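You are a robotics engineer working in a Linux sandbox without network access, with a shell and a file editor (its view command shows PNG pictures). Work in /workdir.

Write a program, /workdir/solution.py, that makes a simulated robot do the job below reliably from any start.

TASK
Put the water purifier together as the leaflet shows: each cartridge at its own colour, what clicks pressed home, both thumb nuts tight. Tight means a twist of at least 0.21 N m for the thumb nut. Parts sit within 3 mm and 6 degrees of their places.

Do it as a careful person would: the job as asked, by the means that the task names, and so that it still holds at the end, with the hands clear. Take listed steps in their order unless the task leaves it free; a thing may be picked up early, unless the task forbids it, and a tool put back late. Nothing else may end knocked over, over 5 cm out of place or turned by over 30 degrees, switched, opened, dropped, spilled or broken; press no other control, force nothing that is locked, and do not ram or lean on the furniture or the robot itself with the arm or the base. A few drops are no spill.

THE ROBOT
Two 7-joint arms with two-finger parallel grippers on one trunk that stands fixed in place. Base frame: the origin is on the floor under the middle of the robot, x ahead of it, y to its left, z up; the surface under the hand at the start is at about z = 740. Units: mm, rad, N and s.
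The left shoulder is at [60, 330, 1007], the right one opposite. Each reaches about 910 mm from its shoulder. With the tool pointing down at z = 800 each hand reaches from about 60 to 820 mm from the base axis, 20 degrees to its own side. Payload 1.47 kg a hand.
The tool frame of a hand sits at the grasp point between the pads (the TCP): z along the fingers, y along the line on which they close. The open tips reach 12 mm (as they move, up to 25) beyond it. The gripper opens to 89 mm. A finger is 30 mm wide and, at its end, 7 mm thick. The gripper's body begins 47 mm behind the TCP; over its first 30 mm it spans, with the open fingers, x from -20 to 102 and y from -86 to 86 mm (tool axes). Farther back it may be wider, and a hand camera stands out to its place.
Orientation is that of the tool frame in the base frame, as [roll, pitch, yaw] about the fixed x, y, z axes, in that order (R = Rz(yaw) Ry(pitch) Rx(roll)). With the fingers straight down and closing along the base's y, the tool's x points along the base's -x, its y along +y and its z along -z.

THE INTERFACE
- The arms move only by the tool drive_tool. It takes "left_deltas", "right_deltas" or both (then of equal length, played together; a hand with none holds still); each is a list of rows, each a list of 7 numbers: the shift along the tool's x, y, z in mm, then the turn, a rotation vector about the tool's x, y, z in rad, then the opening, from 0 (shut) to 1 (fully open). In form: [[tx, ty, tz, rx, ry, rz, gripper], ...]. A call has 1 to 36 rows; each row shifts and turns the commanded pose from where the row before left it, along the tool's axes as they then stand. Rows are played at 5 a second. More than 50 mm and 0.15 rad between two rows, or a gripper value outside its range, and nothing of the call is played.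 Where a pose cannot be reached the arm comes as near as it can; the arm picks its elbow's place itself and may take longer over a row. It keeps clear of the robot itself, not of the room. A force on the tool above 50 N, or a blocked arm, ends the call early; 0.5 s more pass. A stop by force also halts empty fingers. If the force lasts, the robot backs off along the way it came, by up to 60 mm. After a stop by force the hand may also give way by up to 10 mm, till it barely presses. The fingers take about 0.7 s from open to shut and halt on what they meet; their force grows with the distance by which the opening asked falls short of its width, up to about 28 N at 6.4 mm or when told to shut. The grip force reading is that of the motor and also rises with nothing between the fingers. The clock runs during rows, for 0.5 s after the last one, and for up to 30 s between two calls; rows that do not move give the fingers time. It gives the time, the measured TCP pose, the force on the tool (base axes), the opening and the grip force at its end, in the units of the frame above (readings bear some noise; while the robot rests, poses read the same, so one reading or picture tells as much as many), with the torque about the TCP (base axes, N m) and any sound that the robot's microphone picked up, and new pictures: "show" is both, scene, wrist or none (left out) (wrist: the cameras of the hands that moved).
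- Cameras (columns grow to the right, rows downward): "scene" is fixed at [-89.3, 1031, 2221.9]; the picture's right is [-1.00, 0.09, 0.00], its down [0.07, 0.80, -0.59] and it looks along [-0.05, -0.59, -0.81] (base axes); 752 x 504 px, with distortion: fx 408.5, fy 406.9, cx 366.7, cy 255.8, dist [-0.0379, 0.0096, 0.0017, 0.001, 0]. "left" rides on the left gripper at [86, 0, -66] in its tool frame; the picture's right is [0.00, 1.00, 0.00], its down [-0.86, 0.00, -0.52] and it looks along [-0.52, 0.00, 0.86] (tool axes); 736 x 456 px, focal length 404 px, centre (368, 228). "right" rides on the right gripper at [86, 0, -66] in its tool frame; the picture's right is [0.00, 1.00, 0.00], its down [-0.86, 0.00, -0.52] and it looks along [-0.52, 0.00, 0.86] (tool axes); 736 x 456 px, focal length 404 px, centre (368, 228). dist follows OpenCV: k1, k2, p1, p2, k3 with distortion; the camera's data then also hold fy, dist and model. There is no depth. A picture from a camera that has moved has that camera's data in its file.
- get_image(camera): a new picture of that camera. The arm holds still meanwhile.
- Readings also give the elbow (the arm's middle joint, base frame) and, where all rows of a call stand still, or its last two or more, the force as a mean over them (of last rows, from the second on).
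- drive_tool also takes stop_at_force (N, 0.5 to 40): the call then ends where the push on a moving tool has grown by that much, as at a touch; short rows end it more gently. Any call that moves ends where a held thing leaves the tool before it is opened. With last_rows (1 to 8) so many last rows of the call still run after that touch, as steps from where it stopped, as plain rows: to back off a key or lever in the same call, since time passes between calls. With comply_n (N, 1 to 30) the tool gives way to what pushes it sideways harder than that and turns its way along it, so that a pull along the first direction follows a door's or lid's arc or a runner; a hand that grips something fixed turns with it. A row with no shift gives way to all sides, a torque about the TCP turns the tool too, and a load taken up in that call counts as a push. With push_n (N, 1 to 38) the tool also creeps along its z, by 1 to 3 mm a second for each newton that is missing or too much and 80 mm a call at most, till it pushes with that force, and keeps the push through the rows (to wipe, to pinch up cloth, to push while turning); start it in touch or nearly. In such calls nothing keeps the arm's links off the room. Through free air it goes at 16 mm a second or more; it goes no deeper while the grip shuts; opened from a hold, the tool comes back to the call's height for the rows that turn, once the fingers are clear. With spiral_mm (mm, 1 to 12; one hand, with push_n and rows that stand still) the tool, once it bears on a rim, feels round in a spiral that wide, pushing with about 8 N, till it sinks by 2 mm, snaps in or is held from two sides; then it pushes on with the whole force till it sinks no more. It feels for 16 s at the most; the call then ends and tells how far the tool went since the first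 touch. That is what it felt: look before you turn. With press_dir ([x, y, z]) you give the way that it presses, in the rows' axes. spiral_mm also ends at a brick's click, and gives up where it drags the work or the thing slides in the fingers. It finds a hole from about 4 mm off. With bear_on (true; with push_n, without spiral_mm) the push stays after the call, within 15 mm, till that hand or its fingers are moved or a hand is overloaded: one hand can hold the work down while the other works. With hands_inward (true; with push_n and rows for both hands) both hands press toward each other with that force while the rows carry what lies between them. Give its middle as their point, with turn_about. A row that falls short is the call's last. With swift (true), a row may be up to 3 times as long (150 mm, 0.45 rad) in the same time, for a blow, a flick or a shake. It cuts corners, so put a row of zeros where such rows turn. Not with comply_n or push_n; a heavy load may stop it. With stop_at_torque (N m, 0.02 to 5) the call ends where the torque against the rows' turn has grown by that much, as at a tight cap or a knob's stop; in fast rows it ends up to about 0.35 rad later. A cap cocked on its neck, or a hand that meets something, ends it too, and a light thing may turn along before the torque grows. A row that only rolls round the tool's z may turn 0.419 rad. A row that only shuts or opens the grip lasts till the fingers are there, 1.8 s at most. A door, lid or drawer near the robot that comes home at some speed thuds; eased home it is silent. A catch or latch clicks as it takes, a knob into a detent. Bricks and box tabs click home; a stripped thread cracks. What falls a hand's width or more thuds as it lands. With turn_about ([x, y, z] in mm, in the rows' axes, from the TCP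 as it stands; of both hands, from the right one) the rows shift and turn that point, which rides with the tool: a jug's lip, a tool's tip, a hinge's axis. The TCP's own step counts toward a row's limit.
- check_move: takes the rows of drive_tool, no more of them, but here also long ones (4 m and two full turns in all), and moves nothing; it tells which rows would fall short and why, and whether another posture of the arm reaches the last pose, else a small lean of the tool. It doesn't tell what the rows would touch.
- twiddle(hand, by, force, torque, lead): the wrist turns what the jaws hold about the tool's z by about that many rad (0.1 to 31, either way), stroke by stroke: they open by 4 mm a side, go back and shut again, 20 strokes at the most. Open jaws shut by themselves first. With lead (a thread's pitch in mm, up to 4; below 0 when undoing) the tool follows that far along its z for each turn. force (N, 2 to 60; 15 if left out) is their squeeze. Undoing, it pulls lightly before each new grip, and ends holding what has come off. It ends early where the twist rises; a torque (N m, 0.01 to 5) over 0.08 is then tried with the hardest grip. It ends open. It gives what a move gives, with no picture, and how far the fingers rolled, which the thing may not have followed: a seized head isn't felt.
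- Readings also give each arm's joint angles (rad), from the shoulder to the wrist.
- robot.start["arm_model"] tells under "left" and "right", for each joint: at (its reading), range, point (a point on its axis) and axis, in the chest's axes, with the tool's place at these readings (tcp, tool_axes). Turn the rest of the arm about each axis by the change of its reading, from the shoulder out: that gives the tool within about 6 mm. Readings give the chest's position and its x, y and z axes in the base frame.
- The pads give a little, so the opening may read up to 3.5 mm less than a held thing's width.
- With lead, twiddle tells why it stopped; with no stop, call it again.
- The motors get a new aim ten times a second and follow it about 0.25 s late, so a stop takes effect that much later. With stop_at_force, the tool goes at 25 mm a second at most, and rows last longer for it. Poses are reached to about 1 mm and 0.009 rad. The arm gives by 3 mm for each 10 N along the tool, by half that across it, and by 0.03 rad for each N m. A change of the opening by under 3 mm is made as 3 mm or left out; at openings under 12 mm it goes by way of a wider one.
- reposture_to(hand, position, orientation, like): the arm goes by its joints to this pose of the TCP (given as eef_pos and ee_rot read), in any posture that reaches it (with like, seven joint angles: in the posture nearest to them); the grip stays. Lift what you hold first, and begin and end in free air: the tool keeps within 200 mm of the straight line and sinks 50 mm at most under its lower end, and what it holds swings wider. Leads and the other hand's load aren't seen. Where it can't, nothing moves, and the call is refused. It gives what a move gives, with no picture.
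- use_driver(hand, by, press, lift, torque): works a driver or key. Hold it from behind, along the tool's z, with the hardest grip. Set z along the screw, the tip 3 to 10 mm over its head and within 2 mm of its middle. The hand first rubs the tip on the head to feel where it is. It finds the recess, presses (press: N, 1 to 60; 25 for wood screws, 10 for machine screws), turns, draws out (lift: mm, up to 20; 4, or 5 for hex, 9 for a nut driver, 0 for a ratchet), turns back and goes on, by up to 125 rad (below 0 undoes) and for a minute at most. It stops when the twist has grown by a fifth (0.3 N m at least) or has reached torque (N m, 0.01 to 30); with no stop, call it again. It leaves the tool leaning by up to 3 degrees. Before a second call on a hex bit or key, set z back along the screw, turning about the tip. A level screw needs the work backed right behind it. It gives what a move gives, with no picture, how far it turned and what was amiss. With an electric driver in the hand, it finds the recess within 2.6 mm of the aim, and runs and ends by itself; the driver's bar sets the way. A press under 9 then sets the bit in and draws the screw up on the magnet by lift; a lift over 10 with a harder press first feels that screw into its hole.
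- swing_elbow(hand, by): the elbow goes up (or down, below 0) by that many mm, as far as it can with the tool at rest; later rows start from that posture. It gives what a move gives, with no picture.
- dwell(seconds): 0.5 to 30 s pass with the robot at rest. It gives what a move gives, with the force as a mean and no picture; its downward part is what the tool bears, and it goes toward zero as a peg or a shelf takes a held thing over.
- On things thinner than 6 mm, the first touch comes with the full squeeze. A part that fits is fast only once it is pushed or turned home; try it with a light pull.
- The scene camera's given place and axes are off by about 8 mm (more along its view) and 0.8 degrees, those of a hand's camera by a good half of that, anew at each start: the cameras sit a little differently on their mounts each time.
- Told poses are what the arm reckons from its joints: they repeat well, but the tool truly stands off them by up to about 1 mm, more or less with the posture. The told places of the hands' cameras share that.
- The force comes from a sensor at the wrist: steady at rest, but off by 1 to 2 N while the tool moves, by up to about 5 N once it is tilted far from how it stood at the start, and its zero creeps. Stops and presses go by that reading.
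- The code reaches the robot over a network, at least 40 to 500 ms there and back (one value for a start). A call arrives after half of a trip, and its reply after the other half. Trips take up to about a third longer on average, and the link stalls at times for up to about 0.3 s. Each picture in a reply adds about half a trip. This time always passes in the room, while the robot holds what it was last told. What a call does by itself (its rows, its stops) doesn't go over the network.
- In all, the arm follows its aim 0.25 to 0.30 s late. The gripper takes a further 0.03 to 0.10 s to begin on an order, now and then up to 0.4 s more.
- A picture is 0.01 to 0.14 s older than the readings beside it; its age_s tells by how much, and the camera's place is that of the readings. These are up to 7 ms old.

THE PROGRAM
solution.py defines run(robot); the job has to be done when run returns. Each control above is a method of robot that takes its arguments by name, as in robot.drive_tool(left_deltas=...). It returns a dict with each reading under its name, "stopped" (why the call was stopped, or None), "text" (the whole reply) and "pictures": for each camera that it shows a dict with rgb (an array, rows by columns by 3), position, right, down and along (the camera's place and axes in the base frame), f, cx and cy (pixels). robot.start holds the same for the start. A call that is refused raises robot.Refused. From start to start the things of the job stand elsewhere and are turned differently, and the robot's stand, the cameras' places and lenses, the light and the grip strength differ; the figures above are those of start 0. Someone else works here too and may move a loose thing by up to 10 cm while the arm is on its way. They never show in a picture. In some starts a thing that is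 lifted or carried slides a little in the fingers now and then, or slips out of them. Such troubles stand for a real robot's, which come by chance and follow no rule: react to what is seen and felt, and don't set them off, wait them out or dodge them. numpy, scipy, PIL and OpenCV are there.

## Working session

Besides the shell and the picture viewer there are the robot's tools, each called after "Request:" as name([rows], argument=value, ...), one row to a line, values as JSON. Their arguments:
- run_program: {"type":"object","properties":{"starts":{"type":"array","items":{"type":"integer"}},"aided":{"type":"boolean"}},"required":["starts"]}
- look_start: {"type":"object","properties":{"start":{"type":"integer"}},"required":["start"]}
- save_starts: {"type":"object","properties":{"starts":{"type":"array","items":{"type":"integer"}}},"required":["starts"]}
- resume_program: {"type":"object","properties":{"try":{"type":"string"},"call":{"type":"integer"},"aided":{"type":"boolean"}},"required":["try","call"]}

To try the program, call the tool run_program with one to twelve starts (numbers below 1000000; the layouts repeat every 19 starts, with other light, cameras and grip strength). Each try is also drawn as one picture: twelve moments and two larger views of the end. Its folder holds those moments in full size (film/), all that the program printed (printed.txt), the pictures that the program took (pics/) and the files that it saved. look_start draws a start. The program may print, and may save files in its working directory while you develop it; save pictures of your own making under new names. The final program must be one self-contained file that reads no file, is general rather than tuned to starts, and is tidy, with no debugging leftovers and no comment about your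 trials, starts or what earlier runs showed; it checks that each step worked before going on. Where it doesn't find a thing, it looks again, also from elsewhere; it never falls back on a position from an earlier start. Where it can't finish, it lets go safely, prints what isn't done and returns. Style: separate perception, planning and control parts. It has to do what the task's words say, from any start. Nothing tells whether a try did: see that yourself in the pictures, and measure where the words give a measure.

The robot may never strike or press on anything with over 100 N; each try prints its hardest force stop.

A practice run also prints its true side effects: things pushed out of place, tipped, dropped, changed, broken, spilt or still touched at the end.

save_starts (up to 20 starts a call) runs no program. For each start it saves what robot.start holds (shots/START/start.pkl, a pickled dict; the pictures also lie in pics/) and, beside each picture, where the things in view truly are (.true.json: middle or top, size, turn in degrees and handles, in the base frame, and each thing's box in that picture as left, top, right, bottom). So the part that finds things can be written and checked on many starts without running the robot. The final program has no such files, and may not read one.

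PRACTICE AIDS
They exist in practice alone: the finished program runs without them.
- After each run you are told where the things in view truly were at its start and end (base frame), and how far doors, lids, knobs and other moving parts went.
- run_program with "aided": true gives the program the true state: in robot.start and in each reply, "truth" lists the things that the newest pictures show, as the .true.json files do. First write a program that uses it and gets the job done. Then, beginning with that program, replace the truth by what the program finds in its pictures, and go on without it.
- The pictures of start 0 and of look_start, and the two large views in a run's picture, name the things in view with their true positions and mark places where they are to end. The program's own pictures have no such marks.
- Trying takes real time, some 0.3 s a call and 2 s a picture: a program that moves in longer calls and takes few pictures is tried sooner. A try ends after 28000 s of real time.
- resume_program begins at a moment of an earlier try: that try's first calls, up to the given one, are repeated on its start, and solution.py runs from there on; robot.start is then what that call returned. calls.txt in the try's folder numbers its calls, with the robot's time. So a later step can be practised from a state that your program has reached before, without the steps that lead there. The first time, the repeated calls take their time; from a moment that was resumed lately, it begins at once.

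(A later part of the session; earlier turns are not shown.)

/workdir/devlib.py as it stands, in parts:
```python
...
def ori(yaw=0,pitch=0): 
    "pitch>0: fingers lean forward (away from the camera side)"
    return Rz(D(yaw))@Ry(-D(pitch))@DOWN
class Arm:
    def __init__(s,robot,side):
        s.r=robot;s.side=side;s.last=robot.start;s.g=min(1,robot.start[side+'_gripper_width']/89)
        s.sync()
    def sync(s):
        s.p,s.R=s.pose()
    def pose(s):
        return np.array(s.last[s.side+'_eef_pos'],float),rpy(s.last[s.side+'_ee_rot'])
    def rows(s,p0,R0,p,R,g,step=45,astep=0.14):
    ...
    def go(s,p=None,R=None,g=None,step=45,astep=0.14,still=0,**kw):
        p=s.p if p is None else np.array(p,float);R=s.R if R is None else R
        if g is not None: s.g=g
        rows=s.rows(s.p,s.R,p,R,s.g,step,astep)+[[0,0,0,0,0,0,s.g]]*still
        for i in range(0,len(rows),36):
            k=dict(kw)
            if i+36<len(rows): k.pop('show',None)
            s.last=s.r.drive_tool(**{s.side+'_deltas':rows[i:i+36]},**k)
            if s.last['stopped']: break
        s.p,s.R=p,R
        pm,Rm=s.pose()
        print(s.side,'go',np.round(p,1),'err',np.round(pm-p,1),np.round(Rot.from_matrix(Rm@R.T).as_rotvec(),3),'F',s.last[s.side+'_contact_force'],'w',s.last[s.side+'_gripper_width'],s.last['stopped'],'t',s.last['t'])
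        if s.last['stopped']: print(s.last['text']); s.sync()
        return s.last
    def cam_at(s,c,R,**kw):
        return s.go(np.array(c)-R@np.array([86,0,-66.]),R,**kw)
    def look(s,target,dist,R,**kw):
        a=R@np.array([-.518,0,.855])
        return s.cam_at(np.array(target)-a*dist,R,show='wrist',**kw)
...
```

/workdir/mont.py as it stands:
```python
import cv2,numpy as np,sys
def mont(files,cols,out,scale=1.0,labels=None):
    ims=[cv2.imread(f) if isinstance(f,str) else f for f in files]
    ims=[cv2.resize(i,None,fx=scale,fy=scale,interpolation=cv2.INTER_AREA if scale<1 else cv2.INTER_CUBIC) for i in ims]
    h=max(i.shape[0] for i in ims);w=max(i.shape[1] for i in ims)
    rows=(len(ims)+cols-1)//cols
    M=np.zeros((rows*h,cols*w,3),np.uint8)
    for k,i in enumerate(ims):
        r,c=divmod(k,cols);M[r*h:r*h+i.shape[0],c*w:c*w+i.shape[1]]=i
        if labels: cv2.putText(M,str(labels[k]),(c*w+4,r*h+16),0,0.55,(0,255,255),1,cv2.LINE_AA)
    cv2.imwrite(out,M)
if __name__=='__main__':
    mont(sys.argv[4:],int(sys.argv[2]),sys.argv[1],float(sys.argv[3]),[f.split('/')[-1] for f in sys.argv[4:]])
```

Request:
run_program(starts=[0], aided=true)

```text
start 0: the program ran to its end; ended at 22 s after 10 calls; force stops 0; side effects: none; picture: runs/003_start0/film.png
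truly, at the start (base frame, mm): clamp bar middle [755.0, -85.0, 764.0], turned -90.0 degrees; drip grid middle [452.0, -231.0, 756.0], turned 46.0 degrees; sediment cartridge middle [695.0, 235.0, 799.0], turned -90.0 degrees; carbon cartridge middle [604.0, 193.0, 772.0], turned 149.0 degrees; membrane cartridge middle [579.0, 293.0, 772.0], turned 129.0 degrees; mineral cartridge middle [681.0, 161.0, 772.0], turned 18.0 degrees; link piece middle [730.0, -325.0, 759.0], turned -90.0 degrees; link piece middle [738.0, -448.0, 759.0], turned -69.0 degrees; thumb nut middle [529.0, 214.0, 756.0], turned 177.0 degrees; thumb nut middle [505.0, 275.0, 756.0], turned -150.0 degrees; spout middle [605.0, -400.0, 801.0], turned -90.0 degrees; flow knob middle [808.0, -354.0, 760.0], turned -62.0 degrees; blue shorts middle [620.0, 441.0, 777.0], its own corners (two of the hem, then the upper outer ends) [[609.0, 396.0, 745.0], [739.0, 405.0, 745.0], [738.0, 509.0, 750.0], [589.0, 535.0, 746.0]], the middle of its top edge [695.0, 462.0, 745.0], 18% lying open; purifier base middle [608.0, -85.0, 823.0], turned -90.0 degrees; washing basket middle [640.0, 448.0, 780.0], turned 0.0 degrees
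truly, at the end (base frame, mm): clamp bar middle [755.0, -85.0, 764.0], turned -90.0 degrees; drip grid middle [452.0, -231.0, 756.0], turned 46.0 degrees; sediment cartridge middle [695.0, 235.0, 799.0], turned -90.0 degrees; carbon cartridge middle [604.0, 193.0, 772.0], turned 149.0 degrees; membrane cartridge middle [579.0, 293.0, 772.0], turned 129.0 degrees; mineral cartridge middle [681.0, 161.0, 772.0], turned 18.0 degrees; link piece middle [738.0, -448.0, 759.0], turned -69.0 degrees; thumb nut middle [529.0, 214.0, 756.0], turned 177.0 degrees; thumb nut middle [505.0, 275.0, 756.0], turned -150.0 degrees; spout middle [605.0, -400.0, 801.0], turned -90.0 degrees; brown purifier board middle [655.0, -85.0, 751.0], turned -90.0 degrees; purifier base middle [608.0, -85.0, 823.0], turned -90.0 degrees; purifier leaflet middle [928.0, -85.0, 873.0], turned -90.0 degrees; blue shorts middle [620.0, 441.0, 777.0], its own corners (two of the hem, then the upper outer ends) [[609.0, 396.0, 745.0], [739.0, 405.0, 745.0], [738.0, 509.0, 750.0], [589.0, 535.0, 746.0]], the middle of its top edge [695.0, 462.0, 745.0], 18% lying open; washing basket middle [640.0, 448.0, 780.0], turned 0.0 degrees; hall end sliding door middle [1103.0, 47.0, 917.0], slid to 0.0 (shut 660.0, open 0.0)
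truly, parts that move: rice bin lever slides from 0 (shut) to 40 (open) mm: -0 at the start, -0 to -0 on the way, -0 at the end; hall end sliding door slides from 660 (shut) to 0 (open) mm: 0 at the start, 0 to 0 on the way, 0 at the end
, 26.0, 6.0], 'yaw': -90.0, 'tilt': 0, 'foot_top_z': [761.0, 767.0]}, {'name': 'sediment cartridge', 'centre': [695.0, 235.0, 799.0], 'size': [46.0, 46.0, 101.0], 'yaw': -90.0, 'tilt': 0, 'foot_top_z': [749.0, 850.0]}, {'name': 'carbon cartridge', 'centre': [604.0, 193.0, 772.0], 'size': [46.0, 46.0, 101.0], 'yaw': 149.0, 'tilt': 90, 'foot_top_z': [748.0, 796.0]}, {'name': 'membrane cartridge', 'centre': [579.0, 293.0, 772.0], 'size': [46.0, 46.0, 101.0], 'yaw': 129.0, 'tilt': 90, 'foot_top_z': [748.0, 796.0]}, {'name': 'mineral cartridge', 'centre': [681.0, 161.0, 772.0], 'size': [46.0, 46.0, 101.0], 'yaw': 18.0, 'tilt': 90, 'foot_top_z': [746.0, 798.0]}, {'name': 'link piece', 'centre': [738.0, -448.0, 759.0], 'size': [86.0, 24.0, 20.0], 'yaw': -69.0, 'tilt': 0, 'foot_top_z': [749.0, 769.0]}, {'name': 'thumb nut', 'centre': [529.0, 214.0, 756.0], 'size': [30.0, 30.0, 15.0], 'yaw': 177.0, 'tilt': 0, 'foot_top_z': [749.0, 764.0]}, {'name': 'thumb nut', 'centre': [505.0, 275.0, 756.0], 'size': [30.0, 30.0, 15.0], 'yaw': -150.0, 'tilt': 0, 'foot_top_z': [749.0, 764.0]}, {'name': 'spout', 'centre': [605.0, -400.0, 801.0], 'size': [89.0, 18.0, 106.0], 'yaw': -90.0, 'tilt': 4, 'foot_top_z': [745.0, 856.0]}, {'name': 'flow knob', 'centre': [808.0, -354.0, 760.0], 'size': [32.0, 32.0, 22.0], 'yaw': -62.0, 'tilt': 0, 'foot_top_z': [749.0, 771.0]}, {'name': 'brown purifier board', 'centre': [655.0, -85.0, 751.0], 'size': [820.0, 340.0, 23.0], 'yaw': -90.0, 'tilt': 0, 'foot_top_z': [740.0, 763.0]}, {'name': 'purifier base', 'centre': [608.0, -85.0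, 823.0], 'size': [310.0, 163.0, 148.0], 'yaw': -90.0, 'tilt': 0, 'foot_top_z': [749.0, 896.0]}, {'name': 'purifier leaflet', 'centre': [928.0, -85.0, 873.0], 'size': [420.0, 193.0, 265.0], 'yaw': -90.0, 'tilt': 0, 'foot_top_z': [740.0, 1005.0]}, {'name': 'blue shorts', 'centre': [620.0, 441.0, 777.0], 'corners': [[545.0, 349.0, 778.0], [769.0, 404.0, 746.0], [743.0, 523.0, 747.0], [514.0, 496.0, 745.0]], 'top_z': 859.0, 'own_corners': [[609.0, 396.0, 745.0], [739.0, 405.0, 745.0], [738.0, 509.0, 750.0], [589.0, 535.0, 746.0]], 'lies_open': 0.18, 'neck': [695.0, 462.0, 745.0]}, {'name': 'washing basket', 'centre': [640.0, 448.0, 780.0], 'size': [290.0, 216.0, 80.0], 'yaw': 0.0, 'tilt': 0, 'foot_top_z': [740.0, 820.0]}, {'name': 'hall end sliding door', 'centre': [1103.0, 47.0, 917.0], 'handles': [[1102.0, -275.0, 1000.0]], 'moves': 'slides', 'axis': [0.0, -1.0, 0.0], 'now': 0.0, 'shut_open': [660.0, 0.0]}], 'pictures': {}}
```

```bash
cd /workdir; ls runs/003_start0 runs/003_start0/pics; cut -c1-700 runs/003_start0/printed.txt; cat runs/003_start0/calls.txt | cut -c1-200; python3 -c "
from mont import *
import glob
fs=sorted(glob.glob('runs/003_start0/pics/*right.png'))
print(fs)
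ims=[cv2.rotate(cv2.imread(f),cv2.ROTATE_180) for f in fs]
mont(ims[-7:-6],1,'v/a.png',2)
mont([ims[-2],ims[-4],ims[-6],ims[-1],ims[-3],ims[-5]],3,'v/b.png',0.9)
"
```

```text
runs/003_start0:
calls.txt
film
film.png
pics
printed.txt
solution.py

runs/003_start0/pics:
000_left.json
000_left.png
000_right.json
000_right.png
000_scene.json
000_scene.png
003_right.json
003_right.png
005_right.json
005_right.png
006_right.json
006_right.png
008_right.json
008_right.png
009_right.json
009_right.png
011_right.json
011_right.png
012_right.json
012_right.png
['Refused', 'start']
[{'name': 'clamp bar', 'centre': [755.0, -85.0, 764.0], 'size': [308.0, 26.0, 6.0], 'yaw': -90.0, 'tilt': 0, 'foot_top_z': [761.0, 767.0]}, {'name': 'drip grid', 'centre': [452.0, -231.0, 756.0], 'size': [75.0, 53.0, 21.0], 'yaw': 46.0, 'tilt': 7, 'foot_top_z': [740.0, 771.0]}, {'name': 'sediment cartridge', 'centre': [695.0, 235.0, 799.0], 'size': [46.0, 46.0, 101.0], 'yaw': -90.0, 'tilt': 0, 'foot_top_z': [749.0, 850.0]}, {'name': 'carbon cartridge', 'centre': [604.0, 193.0, 772.0], 'size': [46.0, 46.0, 101.0], 'yaw': 149.0, 'tilt': 90, 'foot_top_z': [748.0, 796.0]}, {'name': 'membrane cartridge', 'centre': [579.0, 293.0, 772.0], 'size': [46.0, 46.0, 101.0], 'yaw': 129.0, 'tilt': 90, 'foot
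left go [ 400.  400. 1050.] err [-0.6  0.  -0.7] [-0.001  0.    -0.   ] F [-0.4, 0.1, 0.0] w 88.8 None t 1.7
right go [ 500. -100. 1050.] err [0.7 0.1 0.1] [-0.001  0.     0.   ] F [-0.1, -0.1, 0.1] w 88.8 None t 3.5
right go [ 703.5 -100.  1078.9] err [0.1 0.5 1.5] [ 0.001  0.002 -0.001] F [0.1, 0.0, 0.4] w 88.8 None t 5.3
t: 5.3
left_eef_pos: [399.8, 400.1, 1049.4]
left_ee_rot: [3.142, 0.0, 3.14]
left_contact_force: [0.0, 0.4, 0.0]
left_wrist_torque: [-0.05, -0.01, 0.0]
left_gripper_width: 88.8
left_grip_force: 0.0
left_joint angles: [0.562, -0.567, -0.59, 2.224, -0.307, 1.412, -3.044]
left_elbow: [-26.0, 419.1, 1278.0]
right_eef_pos: [703.6, -99.5, 1080.4]
right_ee_rot: [3.14, 0.434, 3.14]
right_contact_force: [0.1, 0.0, 0.4]
right_wrist_torque: [0.02, 0.02, 0.0]
right_gripper_width: 88.8
right_grip_force: 0.1
right_joint angles: [0.796, 0.466, -0.559, 1.318, 0.119, 1.007, -2.845]
right_elbow: [199.9, -226.9, 1249.1]
right joints allow a turn about the tool's z of: [6.283, -0.175]
chest position: [-0.1, 0.2, 1007.0]
chest axes: [[1.0, 0.0, 0.0], [0.0, 1.0, -0.0001], [0.0, 0.0001, 1.0]]
{'stopped': None, 't': 5.3, 'left_eef_pos': [399.8, 400.1, 1049.4], 'left_ee_rot': [3.142, 0.0, 3.14], 'left_contact_force': [0.0, 0.4, 0.0], 'left_wrist_torque': [-0.05, -0.01, 0.0], 'left_gripper_width': 88.8, 'left_grip_force': 0.0, 'left_joint angles': [0.562, -0.567, -0.59, 2.224, -0.307, 1.412, -3.044], 'left_elbow': [-26.0, 419.1, 1278.0], 'right_eef_pos': [703.6, -99.5, 1080.4], 'right_ee_rot': [3.14, 0.434, 3.14], 'right_contact_force': [0.1, 0.0, 0.4], 'right_wrist_torque': [0.02, 0.02, 0.0], 'right_gripper_width': 88.8, 'right_grip_force': 0.1, 'right_joint angles': [0.796, 0.466, -0.559, 1.318, 0.119, 1.007, -2.845], 'right_elbow': [199.9, -226.9, 1249.1], "right joints allow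 a t
right go [ 874.7 -230.  1054.4] err [-57.   42.3   7.6] [ 0.003 -0.002 -0.002] F [-0.2, -0.2, 0.0] w 88.8 None t 7.6
right go [ 814.7 -230.   934.4] err [-55.3  42.    8.6] [-0.001 -0.004 -0.001] F [0.3, 0.1, 0.2] w 88.8 None t 11.4
right go [ 874.7 -100.  1054.4] err [-73.4   8.  -23. ] [-0.001 -0.002 -0.001] F [0.1, 0.0, -0.2] w 88.8 None t 14.1
right go [ 814.7 -100.   934.4] err [-73.2   8.1 -22.9] [-0.001 -0.002 -0.001] F [-0.2, -0.2, -0.1] w 88.8 None t 16.8
right go [ 874.7   30.  1054.4] err [-95.2 -38.  -65.5] [ 0.001 -0.002  0.   ] F [-0.1, -0.2, 0.0] w 88.8 None t 19.3
right go [814.7  30.  934.4] err [-95.1 -38.5 -67. ] [-0.  0.  0.] F [-0.2, -0.4, -0.4] w 88.8 None t 21.4
{'stopped': None, 'text': 'right hand would fall short: row 1 (row 1: the arm is stretched; short by 419.0 mm and 0.0 rad; no clear posture reaches the last pose from here)', 'right hand would fall short': 'row 1 (row 1: the arm is stretched; short by 419.0 mm and 0.0 rad; no clear posture reaches the last pose from here)', 'truth': [{'name': 'clamp bar', 'centre': [755.0, -85.0, 764.0], 'size': [308.0, 26.0, 6.0], 'yaw': -90.0, 'tilt': 0, 'foot_top_z': [761.0, 767.0]}, {'name': 'sediment cartridge', 'centre': [695.0, 235.0, 799.0], 'size': [46.0, 46.0, 101.0], 'yaw': -90.0, 'tilt': 0, 'foot_top_z': [749.0, 850.0]}, {'name': 'carbon cartridge', 'centre': [604.0, 193.0, 772.0], 'size': [46.0,
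1 1.7 s drive_tool
2 3.5 s drive_tool
3 5.3 s drive_tool
4 7.6 s drive_tool
5 11.4 s drive_tool
6 14.1 s drive_tool
7 16.8 s drive_tool
8 19.3 s drive_tool
9 21.4 s drive_tool
10 21.8 s check_move
['runs/003_start0/pics/000_right.png', 'runs/003_start0/pics/003_right.png', 'runs/003_start0/pics/005_right.png', 'runs/003_start0/pics/006_right.png', 'runs/003_start0/pics/008_right.png', 'runs/003_start0/pics/009_right.png', 'runs/003_start0/pics/011_right.png', 'runs/003_start0/pics/012_right.png']
```

View /workdir/v/a.png

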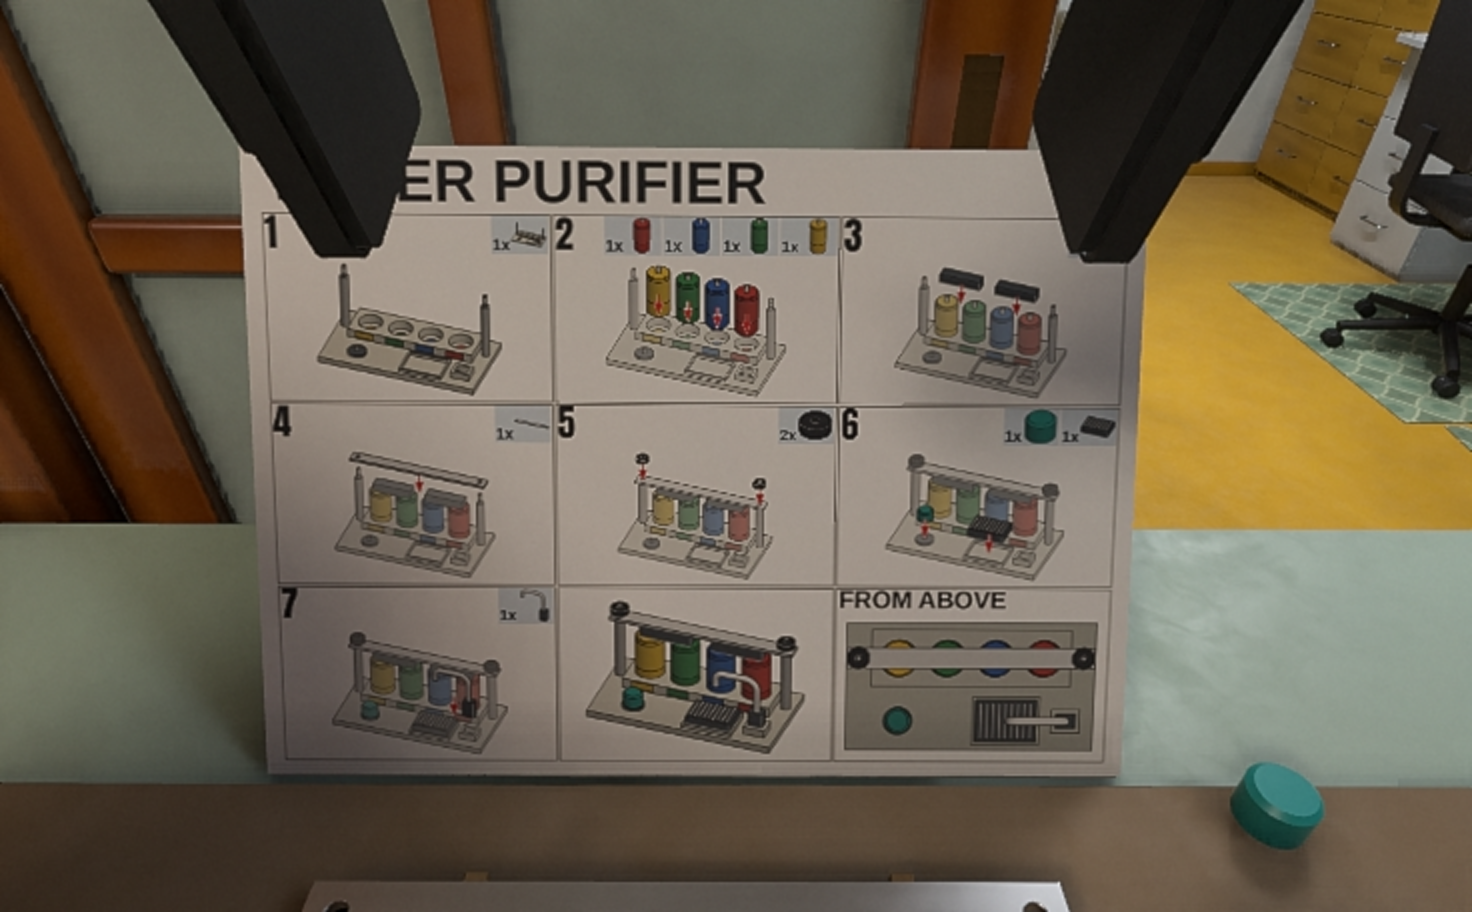

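View /workdir/v/b.png

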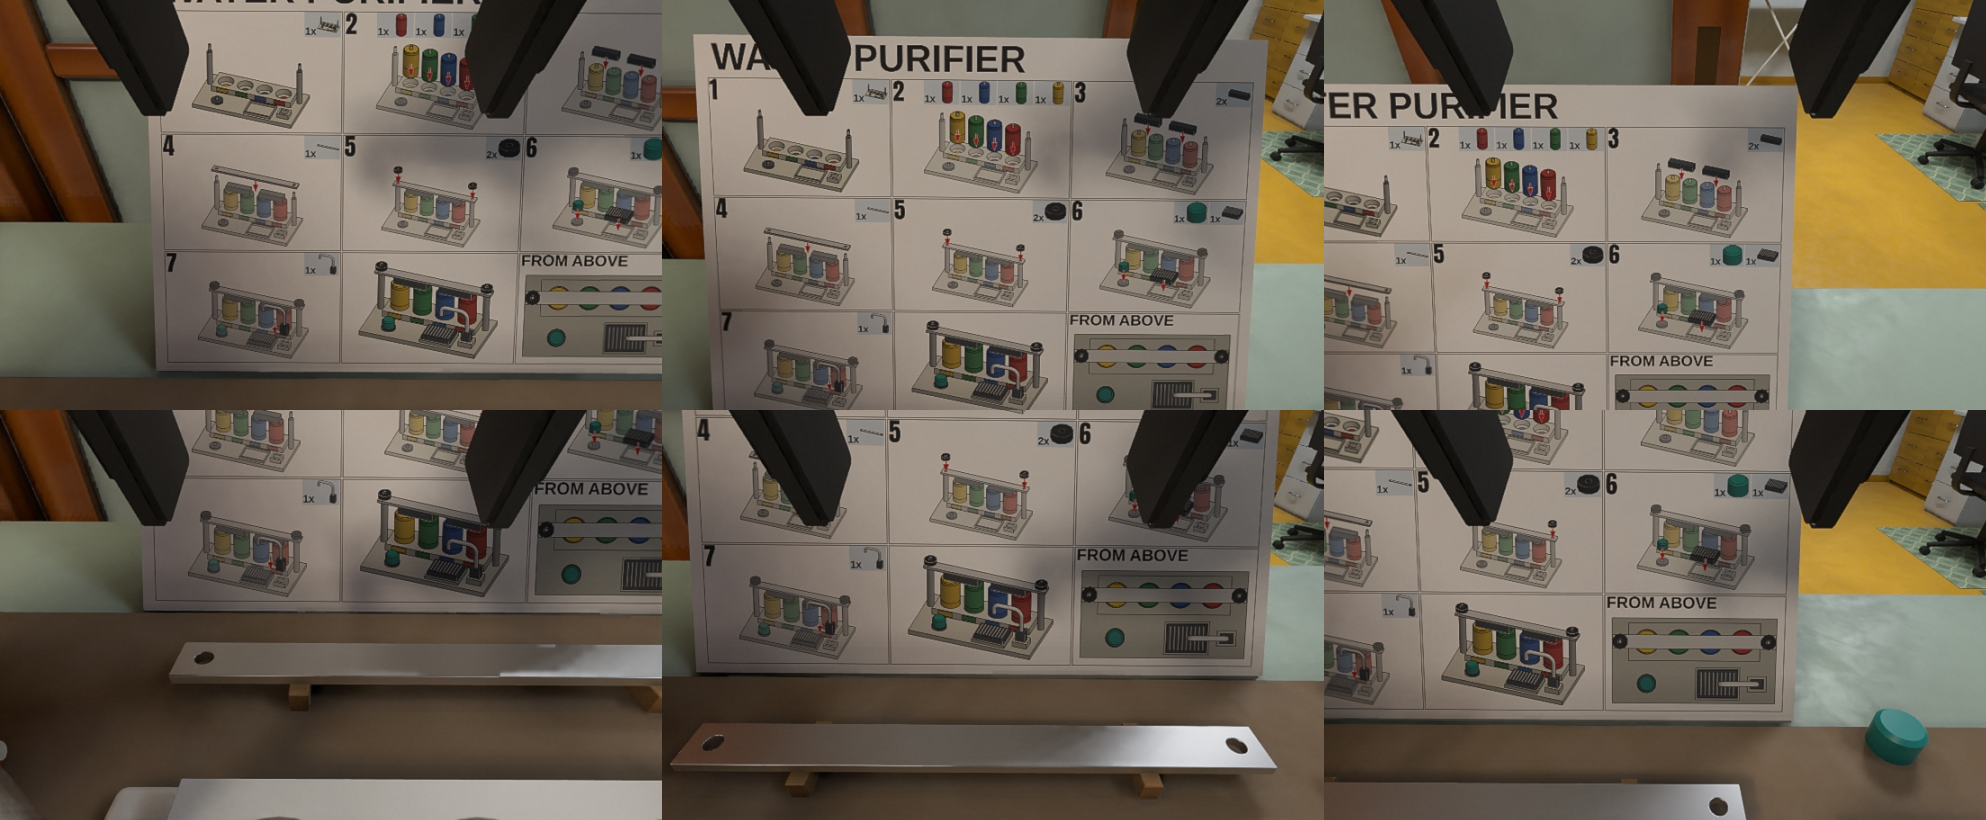

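```bash
cd /workdir; python3 - <<'E'
import re
s=open('devlib.py').read()
s=s.replace("if s.last['stopped']: print(s.last['text']); s.sync()","if s.last['stopped']: print(s.last['text'])\n        if s.last['stopped'] or np.linalg.norm(pm-p)>5: s.sync()\n        if s.last.get('pictures'): keep(s.last,s.side)")
s=s.replace("class Arm:","""import pickle
NK=[0]
def keep(d,side):
    NK[0]+=1
    pickle.dump((side,d),open('k%03d.pkl'%NK[0],'wb'))
class Arm:""")
s=s.replace("s.last['t'])\n","s.last['t'],'q',s.last[s.side+'_joint angles'])\n")
open('devlib.py','w').write(s)
E
cat > solution.py <<'E'
import sys; sys.path.insert(0,'/workdir')
from devlib import *
def run(robot):
    L=Arm(robot,'left');R=Arm(robot,'right')
    L.go([400,450,1050])
    R.go([500,-100,1050],g=1)
    B=np.array([610,-85,780])
    R.look(B,330,ori(0,0))
    R.look(B,330,ori(0,-25))
    R.look(B+[0,80,0],250,ori(0,-15))
    R.look(B+[0,-80,0],250,ori(0,-15))
    R.look([560,-10,770],150,ori(0,0))
    R.look([560,-160,770],150,ori(0,0))
    R.go([500,-160,1000])
    R.look([650,-227,880],170,ori(0,20))
    R.go([500,-160,1020])
    R.look([605,-380,800],200,ori(0,10))
    R.look([730,-340,760],200,ori(-30,10))
    R.go([500,-300,1020])
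    R.look([452,-231,756],170,ori(-30,0))
    R.go([500,-200,1020])
    R.look(B,330,ori(-45,0))
    R.look(B,330,ori(-90,0))
    R.look(B,330,ori(-135,0))
    R.look(B,330,ori(-179,-10))
    R.go([400,-400,1050])
    L.look([520,240,756],150,ori(0,0))
    L.go([500,240,1000])
    L.look([650,230,780],240,ori(0,0))
E

```

```text
(no output)
```

Request:
run_program(starts=[0])

```text
start 0: the program ran to its end; ended at 50 s after 24 calls; force stops 0; side effects: none; picture: runs/004_start0/film.png
truly, at the start (base frame, mm): clamp bar middle [755.0, -85.0, 764.0], turned -90.0 degrees; drip grid middle [452.0, -231.0, 756.0], turned 46.0 degrees; sediment cartridge middle [695.0, 235.0, 799.0], turned -90.0 degrees; carbon cartridge middle [604.0, 193.0, 772.0], turned 149.0 degrees; membrane cartridge middle [579.0, 293.0, 772.0], turned 129.0 degrees; mineral cartridge middle [681.0, 161.0, 772.0], turned 18.0 degrees; link piece middle [730.0, -325.0, 759.0], turned -90.0 degrees; link piece middle [738.0, -448.0, 759.0], turned -69.0 degrees; thumb nut middle [529.0, 214.0, 756.0], turned 177.0 degrees; thumb nut middle [505.0, 275.0, 756.0], turned -150.0 degrees; spout middle [605.0, -400.0, 801.0], turned -90.0 degrees; flow knob middle [808.0, -354.0, 760.0], turned -62.0 degrees; blue shorts middle [620.0, 441.0, 777.0], its own corners (two of the hem, then the upper outer ends) [[609.0, 396.0, 745.0], [739.0, 405.0, 745.0], [738.0, 509.0, 750.0], [589.0, 535.0, 746.0]], the middle of its top edge [695.0, 462.0, 745.0], 18% lying open; purifier base middle [608.0, -85.0, 823.0], turned -90.0 degrees; washing basket middle [640.0, 448.0, 780.0], turned 0.0 degrees
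truly, at the end (base frame, mm): clamp bar middle [755.0, -85.0, 764.0], turned -90.0 degrees; drip grid middle [452.0, -231.0, 756.0], turned 46.0 degrees; sediment cartridge middle [695.0, 235.0, 799.0], turned -90.0 degrees; carbon cartridge middle [604.0, 193.0, 772.0], turned 149.0 degrees; membrane cartridge middle [579.0, 293.0, 772.0], turned 129.0 degrees; mineral cartridge middle [681.0, 161.0, 772.0], turned 18.0 degrees; link piece middle [730.0, -325.0, 759.0], turned -90.0 degrees; link piece middle [738.0, -448.0, 759.0], turned -69.0 degrees; thumb nut middle [529.0, 214.0, 756.0], turned 177.0 degrees; thumb nut middle [505.0, 275.0, 756.0], turned -150.0 degrees; spout middle [605.0, -400.0, 801.0], turned -90.0 degrees; flow knob middle [808.0, -354.0, 760.0], turned -62.0 degrees; blue shorts middle [620.0, 441.0, 777.0], its own corners (two of the hem, then the upper outer ends) [[609.0, 396.0, 745.0], [739.0, 405.0, 745.0], [738.0, 509.0, 750.0], [589.0, 535.0, 746.0]], the middle of its top edge [695.0, 462.0, 745.0], 18% lying open; washing basket middle [640.0, 448.0, 780.0], turned 0.0 degrees; purifier base middle [608.0, -85.0, 823.0], turned -90.0 degrees; brown purifier board middle [655.0, -85.0, 751.0], turned -90.0 degrees
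truly, parts that move: rice bin lever slides from 0 (shut) to 40 (open) mm: -0 at the start, -0 to -0 on the way, -0 at the end
 620.9 -227.   953.9] err [-0.4 -0.3 -1. ] [-0.001  0.003 -0.004] F [-0.2, -0.2, 0.2] w 88.8 None t 18.8 q [0.867, 0.168, -0.693, 2.044, 0.066, 0.63, -2.985]
right go [ 500. -160. 1020.] err [-1.3 -0.4 -0.6] [ 0.001 -0.002 -0.003] F [-0.1, -0.2, -0.1] w 88.8 None t 20.6 q [0.976, -0.29, -0.508, 2.25, -0.391, 0.862, -2.459]
right go [ 569.4 -380.   900.3] err [-0.7  0.  -1.4] [ 0.001  0.006 -0.003] F [-0.1, 0.0, 0.0] w 88.8 None t 23.2 q [1.845, -0.319, -1.897, 2.152, -0.426, 0.752, -2.939]
right go [ 699.2 -322.2  860.3] err [-0.9 -0.6 -1.5] [ 0.     0.007 -0.005] F [-0.1, 0.1, 0.0] w 88.8 None t 25.0 q [2.601, -0.724, -2.384, 1.569, -0.705, 0.972, -2.171]
right go [ 500. -300. 1020.] err [-1.2 -1.5 -1.1] [-0.002 -0.    -0.004] F [-0.1, 0.2, -0.1] w 88.8 None t 27.2 q [2.243, 0.4, -2.253, 2.175, 0.251, 1.082, -2.745]
right go [ 450.2 -230.   835.4] err [-0.9  0.8 -0.2] [-0.002  0.004  0.   ] F [0.3, 0.0, -0.2] w 88.8 None t 29.0 q [2.066, 0.014, -1.812, 2.466, 0.019, 0.684, -2.379]
right go [ 500. -200. 1020.] err [-0.9 -0.8 -0.5] [-0.     0.003  0.   ] F [0.3, -0.1, -0.2] w 88.8 None t 31.0 q [2.154, 0.195, -1.955, 1.96, 0.19, 1.262, -2.485]
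right go [549.9 -24.9 996.2] err [-0.6 -0.3 -1.4] [0.003 0.003 0.002] F [0.4, 0.5, -0.5] w 88.8 None t 33.0 q [2.925, -0.565, -2.093, 1.484, -0.489, 1.377, -1.497]
right go [ 6.100e+02 -1.000e-01  9.962e+02] err [-1.6 -2.  -0.7] [0.01  0.006 0.007] F [0.1, 0.3, -0.2] w 88.8 None t 35.1 q [3.056, -1.124, -1.562, 1.023, -1.176, 1.799, -0.592]
right go [670.1 -24.9 996.2] err [-57.6  20.6  -1.5] [0.007 0.003 0.76 ] F [0.0, 0.1, 0.0] w 88.8 None t 36.3 q [3.067, -1.122, -1.574, 1.002, -1.176, 1.801, -0.571]
right go [ 656.1  -84.2 1007.6] err [-0.9 -0.6  0.8] [ 0.002 -0.006 -0.006] F [-0.3, 0.5, 0.0] w 88.8 None t 39.5 q [2.761, -1.004, -1.618, 1.285, -1.154, 1.573, 0.902]
right go [ 400. -400. 1050.] err [-3.2  1.5 -1.3] [ 0.002 -0.008 -0.003] F [-0.1, -0.2, -0.1] w 88.8 None t 42.5 q [1.372, -1.372, -0.785, 2.297, -0.979, 1.829, 0.707]
left go [528.3 240.  818.2] err [ 0.5  0.1 -0.1] [-0.001 -0.     0.002] F [0.2, 0.0, 0.9] w 88.8 None t 45.3 q [2.349, -0.459, -2.124, 2.173, -0.555, 0.798, -2.555]
left go [ 500.  240. 1000.] err [-0.3  0.5  0. ] [ 0.001 -0.004  0.002] F [-0.2, 0.3, 0.0] w 88.8 None t 47.3 q [1.546, -0.311, -1.22, 2.037, -0.309, 1.227, -2.691]
left go [611.7 230.  919.2] err [-0.2  1.2  0.1] [-0.001 -0.     0.002] F [0.0, 0.3, 0.0] w 88.8 None t 49.7 q [2.463, -0.59, -2.077, 1.71, -0.555, 1.178, -2.604]
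```

```bash
cd /workdir; ls runs/004_start0; cat runs/004_start0/printed.txt | head -14; python3 -c "
from mont import *
import glob,pickle
ims=[]
for f in sorted(glob.glob('runs/004_start0/k*.pkl')):
    side,d=pickle.load(open(f,'rb')); ims.append(cv2.rotate(d['pictures'][side]['rgb'][...,::-1].copy(),cv2.ROTATE_180))
print(len(ims))
mont(ims[:8],2,'v/a.png',1,range(1,9))
mont(ims[8:],2,'v/b.png',1,range(9,17))
"
```

```text
calls.txt
film
film.png
k001.pkl
k002.pkl
k003.pkl
k004.pkl
k005.pkl
k006.pkl
k007.pkl
k008.pkl
k009.pkl
k010.pkl
k011.pkl
k012.pkl
k013.pkl
k014.pkl
k015.pkl
k016.pkl
pics
printed.txt
solution.py
left go [ 400.  450. 1050.] err [ 0.3 -0.6  0.2] [0. 0. 0.] F [-0.2, 0.3, 0.1] w 88.8 None t 2.7 q [0.71, -0.635, -0.787, 2.171, -0.436, 1.463, -3.06]
right go [ 500. -100. 1050.] err [ 0.7 -0.6  0. ] [-0.001  0.002 -0.002] F [0.2, -0.2, -0.1] w 88.8 None t 4.4 q [0.965, 0.07, -0.504, 1.73, 0.035, 1.354, -2.684]
right go [525.1 -85.  996.2] err [ 0.9 -0.2  0.2] [-0.002  0.002 -0.004] F [0.0, 0.1, 0.0] w 88.8 None t 5.6 q [0.93, 0.195, -0.49, 1.74, 0.098, 1.232, -2.724]
right go [ 624.4  -85.  1011.8] err [-23.3  -0.1  -2.9] [-0.001 -0.108  0.001] F [-0.1, 0.2, 0.1] w 88.8 None t 7.7 q [0.454, 0.977, -0.363, 0.433, 0.412, 2.066, -2.803]
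right go [606.2  -5.  934. ] err [-0.6  0.4 -0.7] [0.004 0.005 0.   ] F [0.4, -0.1, -0.3] w 88.8 None t 9.4 q [0.618, 0.995, -0.389, 0.641, 0.431, 1.787, -2.744]
right go [ 606.2 -165.   934. ] err [-1.2  0.4 -1.1] [0.009 0.003 0.001] F [0.2, 0.6, -0.2] w 88.8 None t 11.2 q [0.595, 0.648, -0.501, 1.272, 0.34, 1.559, -3.051]
right go [568.3 -10.  832.2] err [-1.2 -0.2 -0.6] [ 0.     0.003 -0.004] F [0.0, 0.0, 0.0] w 88.8 None t 13.3 q [0.935, 0.632, -0.463, 1.628, 0.33, 0.962, -2.78]
right go [ 568.3 -160.   832.2] err [-1.5  0.7 -0.2] [ 0.004  0.003 -0.002] F [-0.1, 0.2, 0.0] w 88.8 None t 15.1 q [0.813, 0.438, -0.534, 1.943, 0.3, 0.84, -3.023]
right go [ 500. -160. 1000.] err [-0.5 -0.1 -0.5] [ 0.002  0.002 -0.002] F [0.3, 0.1, -0.1] w 88.8 None t 17.1 q [0.918, -0.017, -0.546, 1.963, -0.007, 1.192, -2.765]
right go [ 620.9 -227.   953.9] err [-0.4 -0.3 -1. ] [-0.001  0.003 -0.004] F [-0.2, -0.2, 0.2] w 88.8 None t 18.8 q [0.867, 0.168, -0.693, 2.044, 0.066, 0.63, -2.985]
right go [ 500. -160. 1020.] err [-1.3 -0.4 -0.6] [ 0.001 -0.002 -0.003] F [-0.1, -0.2, -0.1] w 88.8 None t 20.6 q [0.976, -0.29, -0.508, 2.25, -0.391, 0.862, -2.459]
right go [ 569.4 -380.   900.3] err [-0.7  0.  -1.4] [ 0.001  0.006 -0.003] F [-0.1, 0.0, 0.0] w 88.8 None t 23.2 q [1.845, -0.319, -1.897, 2.152, -0.426, 0.752, -2.939]
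right go [ 699.2 -322.2  860.3] err [-0.9 -0.6 -1.5] [ 0.     0.007 -0.005] F [-0.1, 0.1, 0.0] w 88.8 None t 25.0 q [2.601, -0.724, -2.384, 1.569, -0.705, 0.972, -2.171]
right go [ 500. -300. 1020.] err [-1.2 -1.5 -1.1] [-0.002 -0.    -0.004] F [-0.1, 0.2, -0.1] w 88.8 None t 27.2 q [2.243, 0.4, -2.253, 2.175, 0.251, 1.082, -2.745]
16
```

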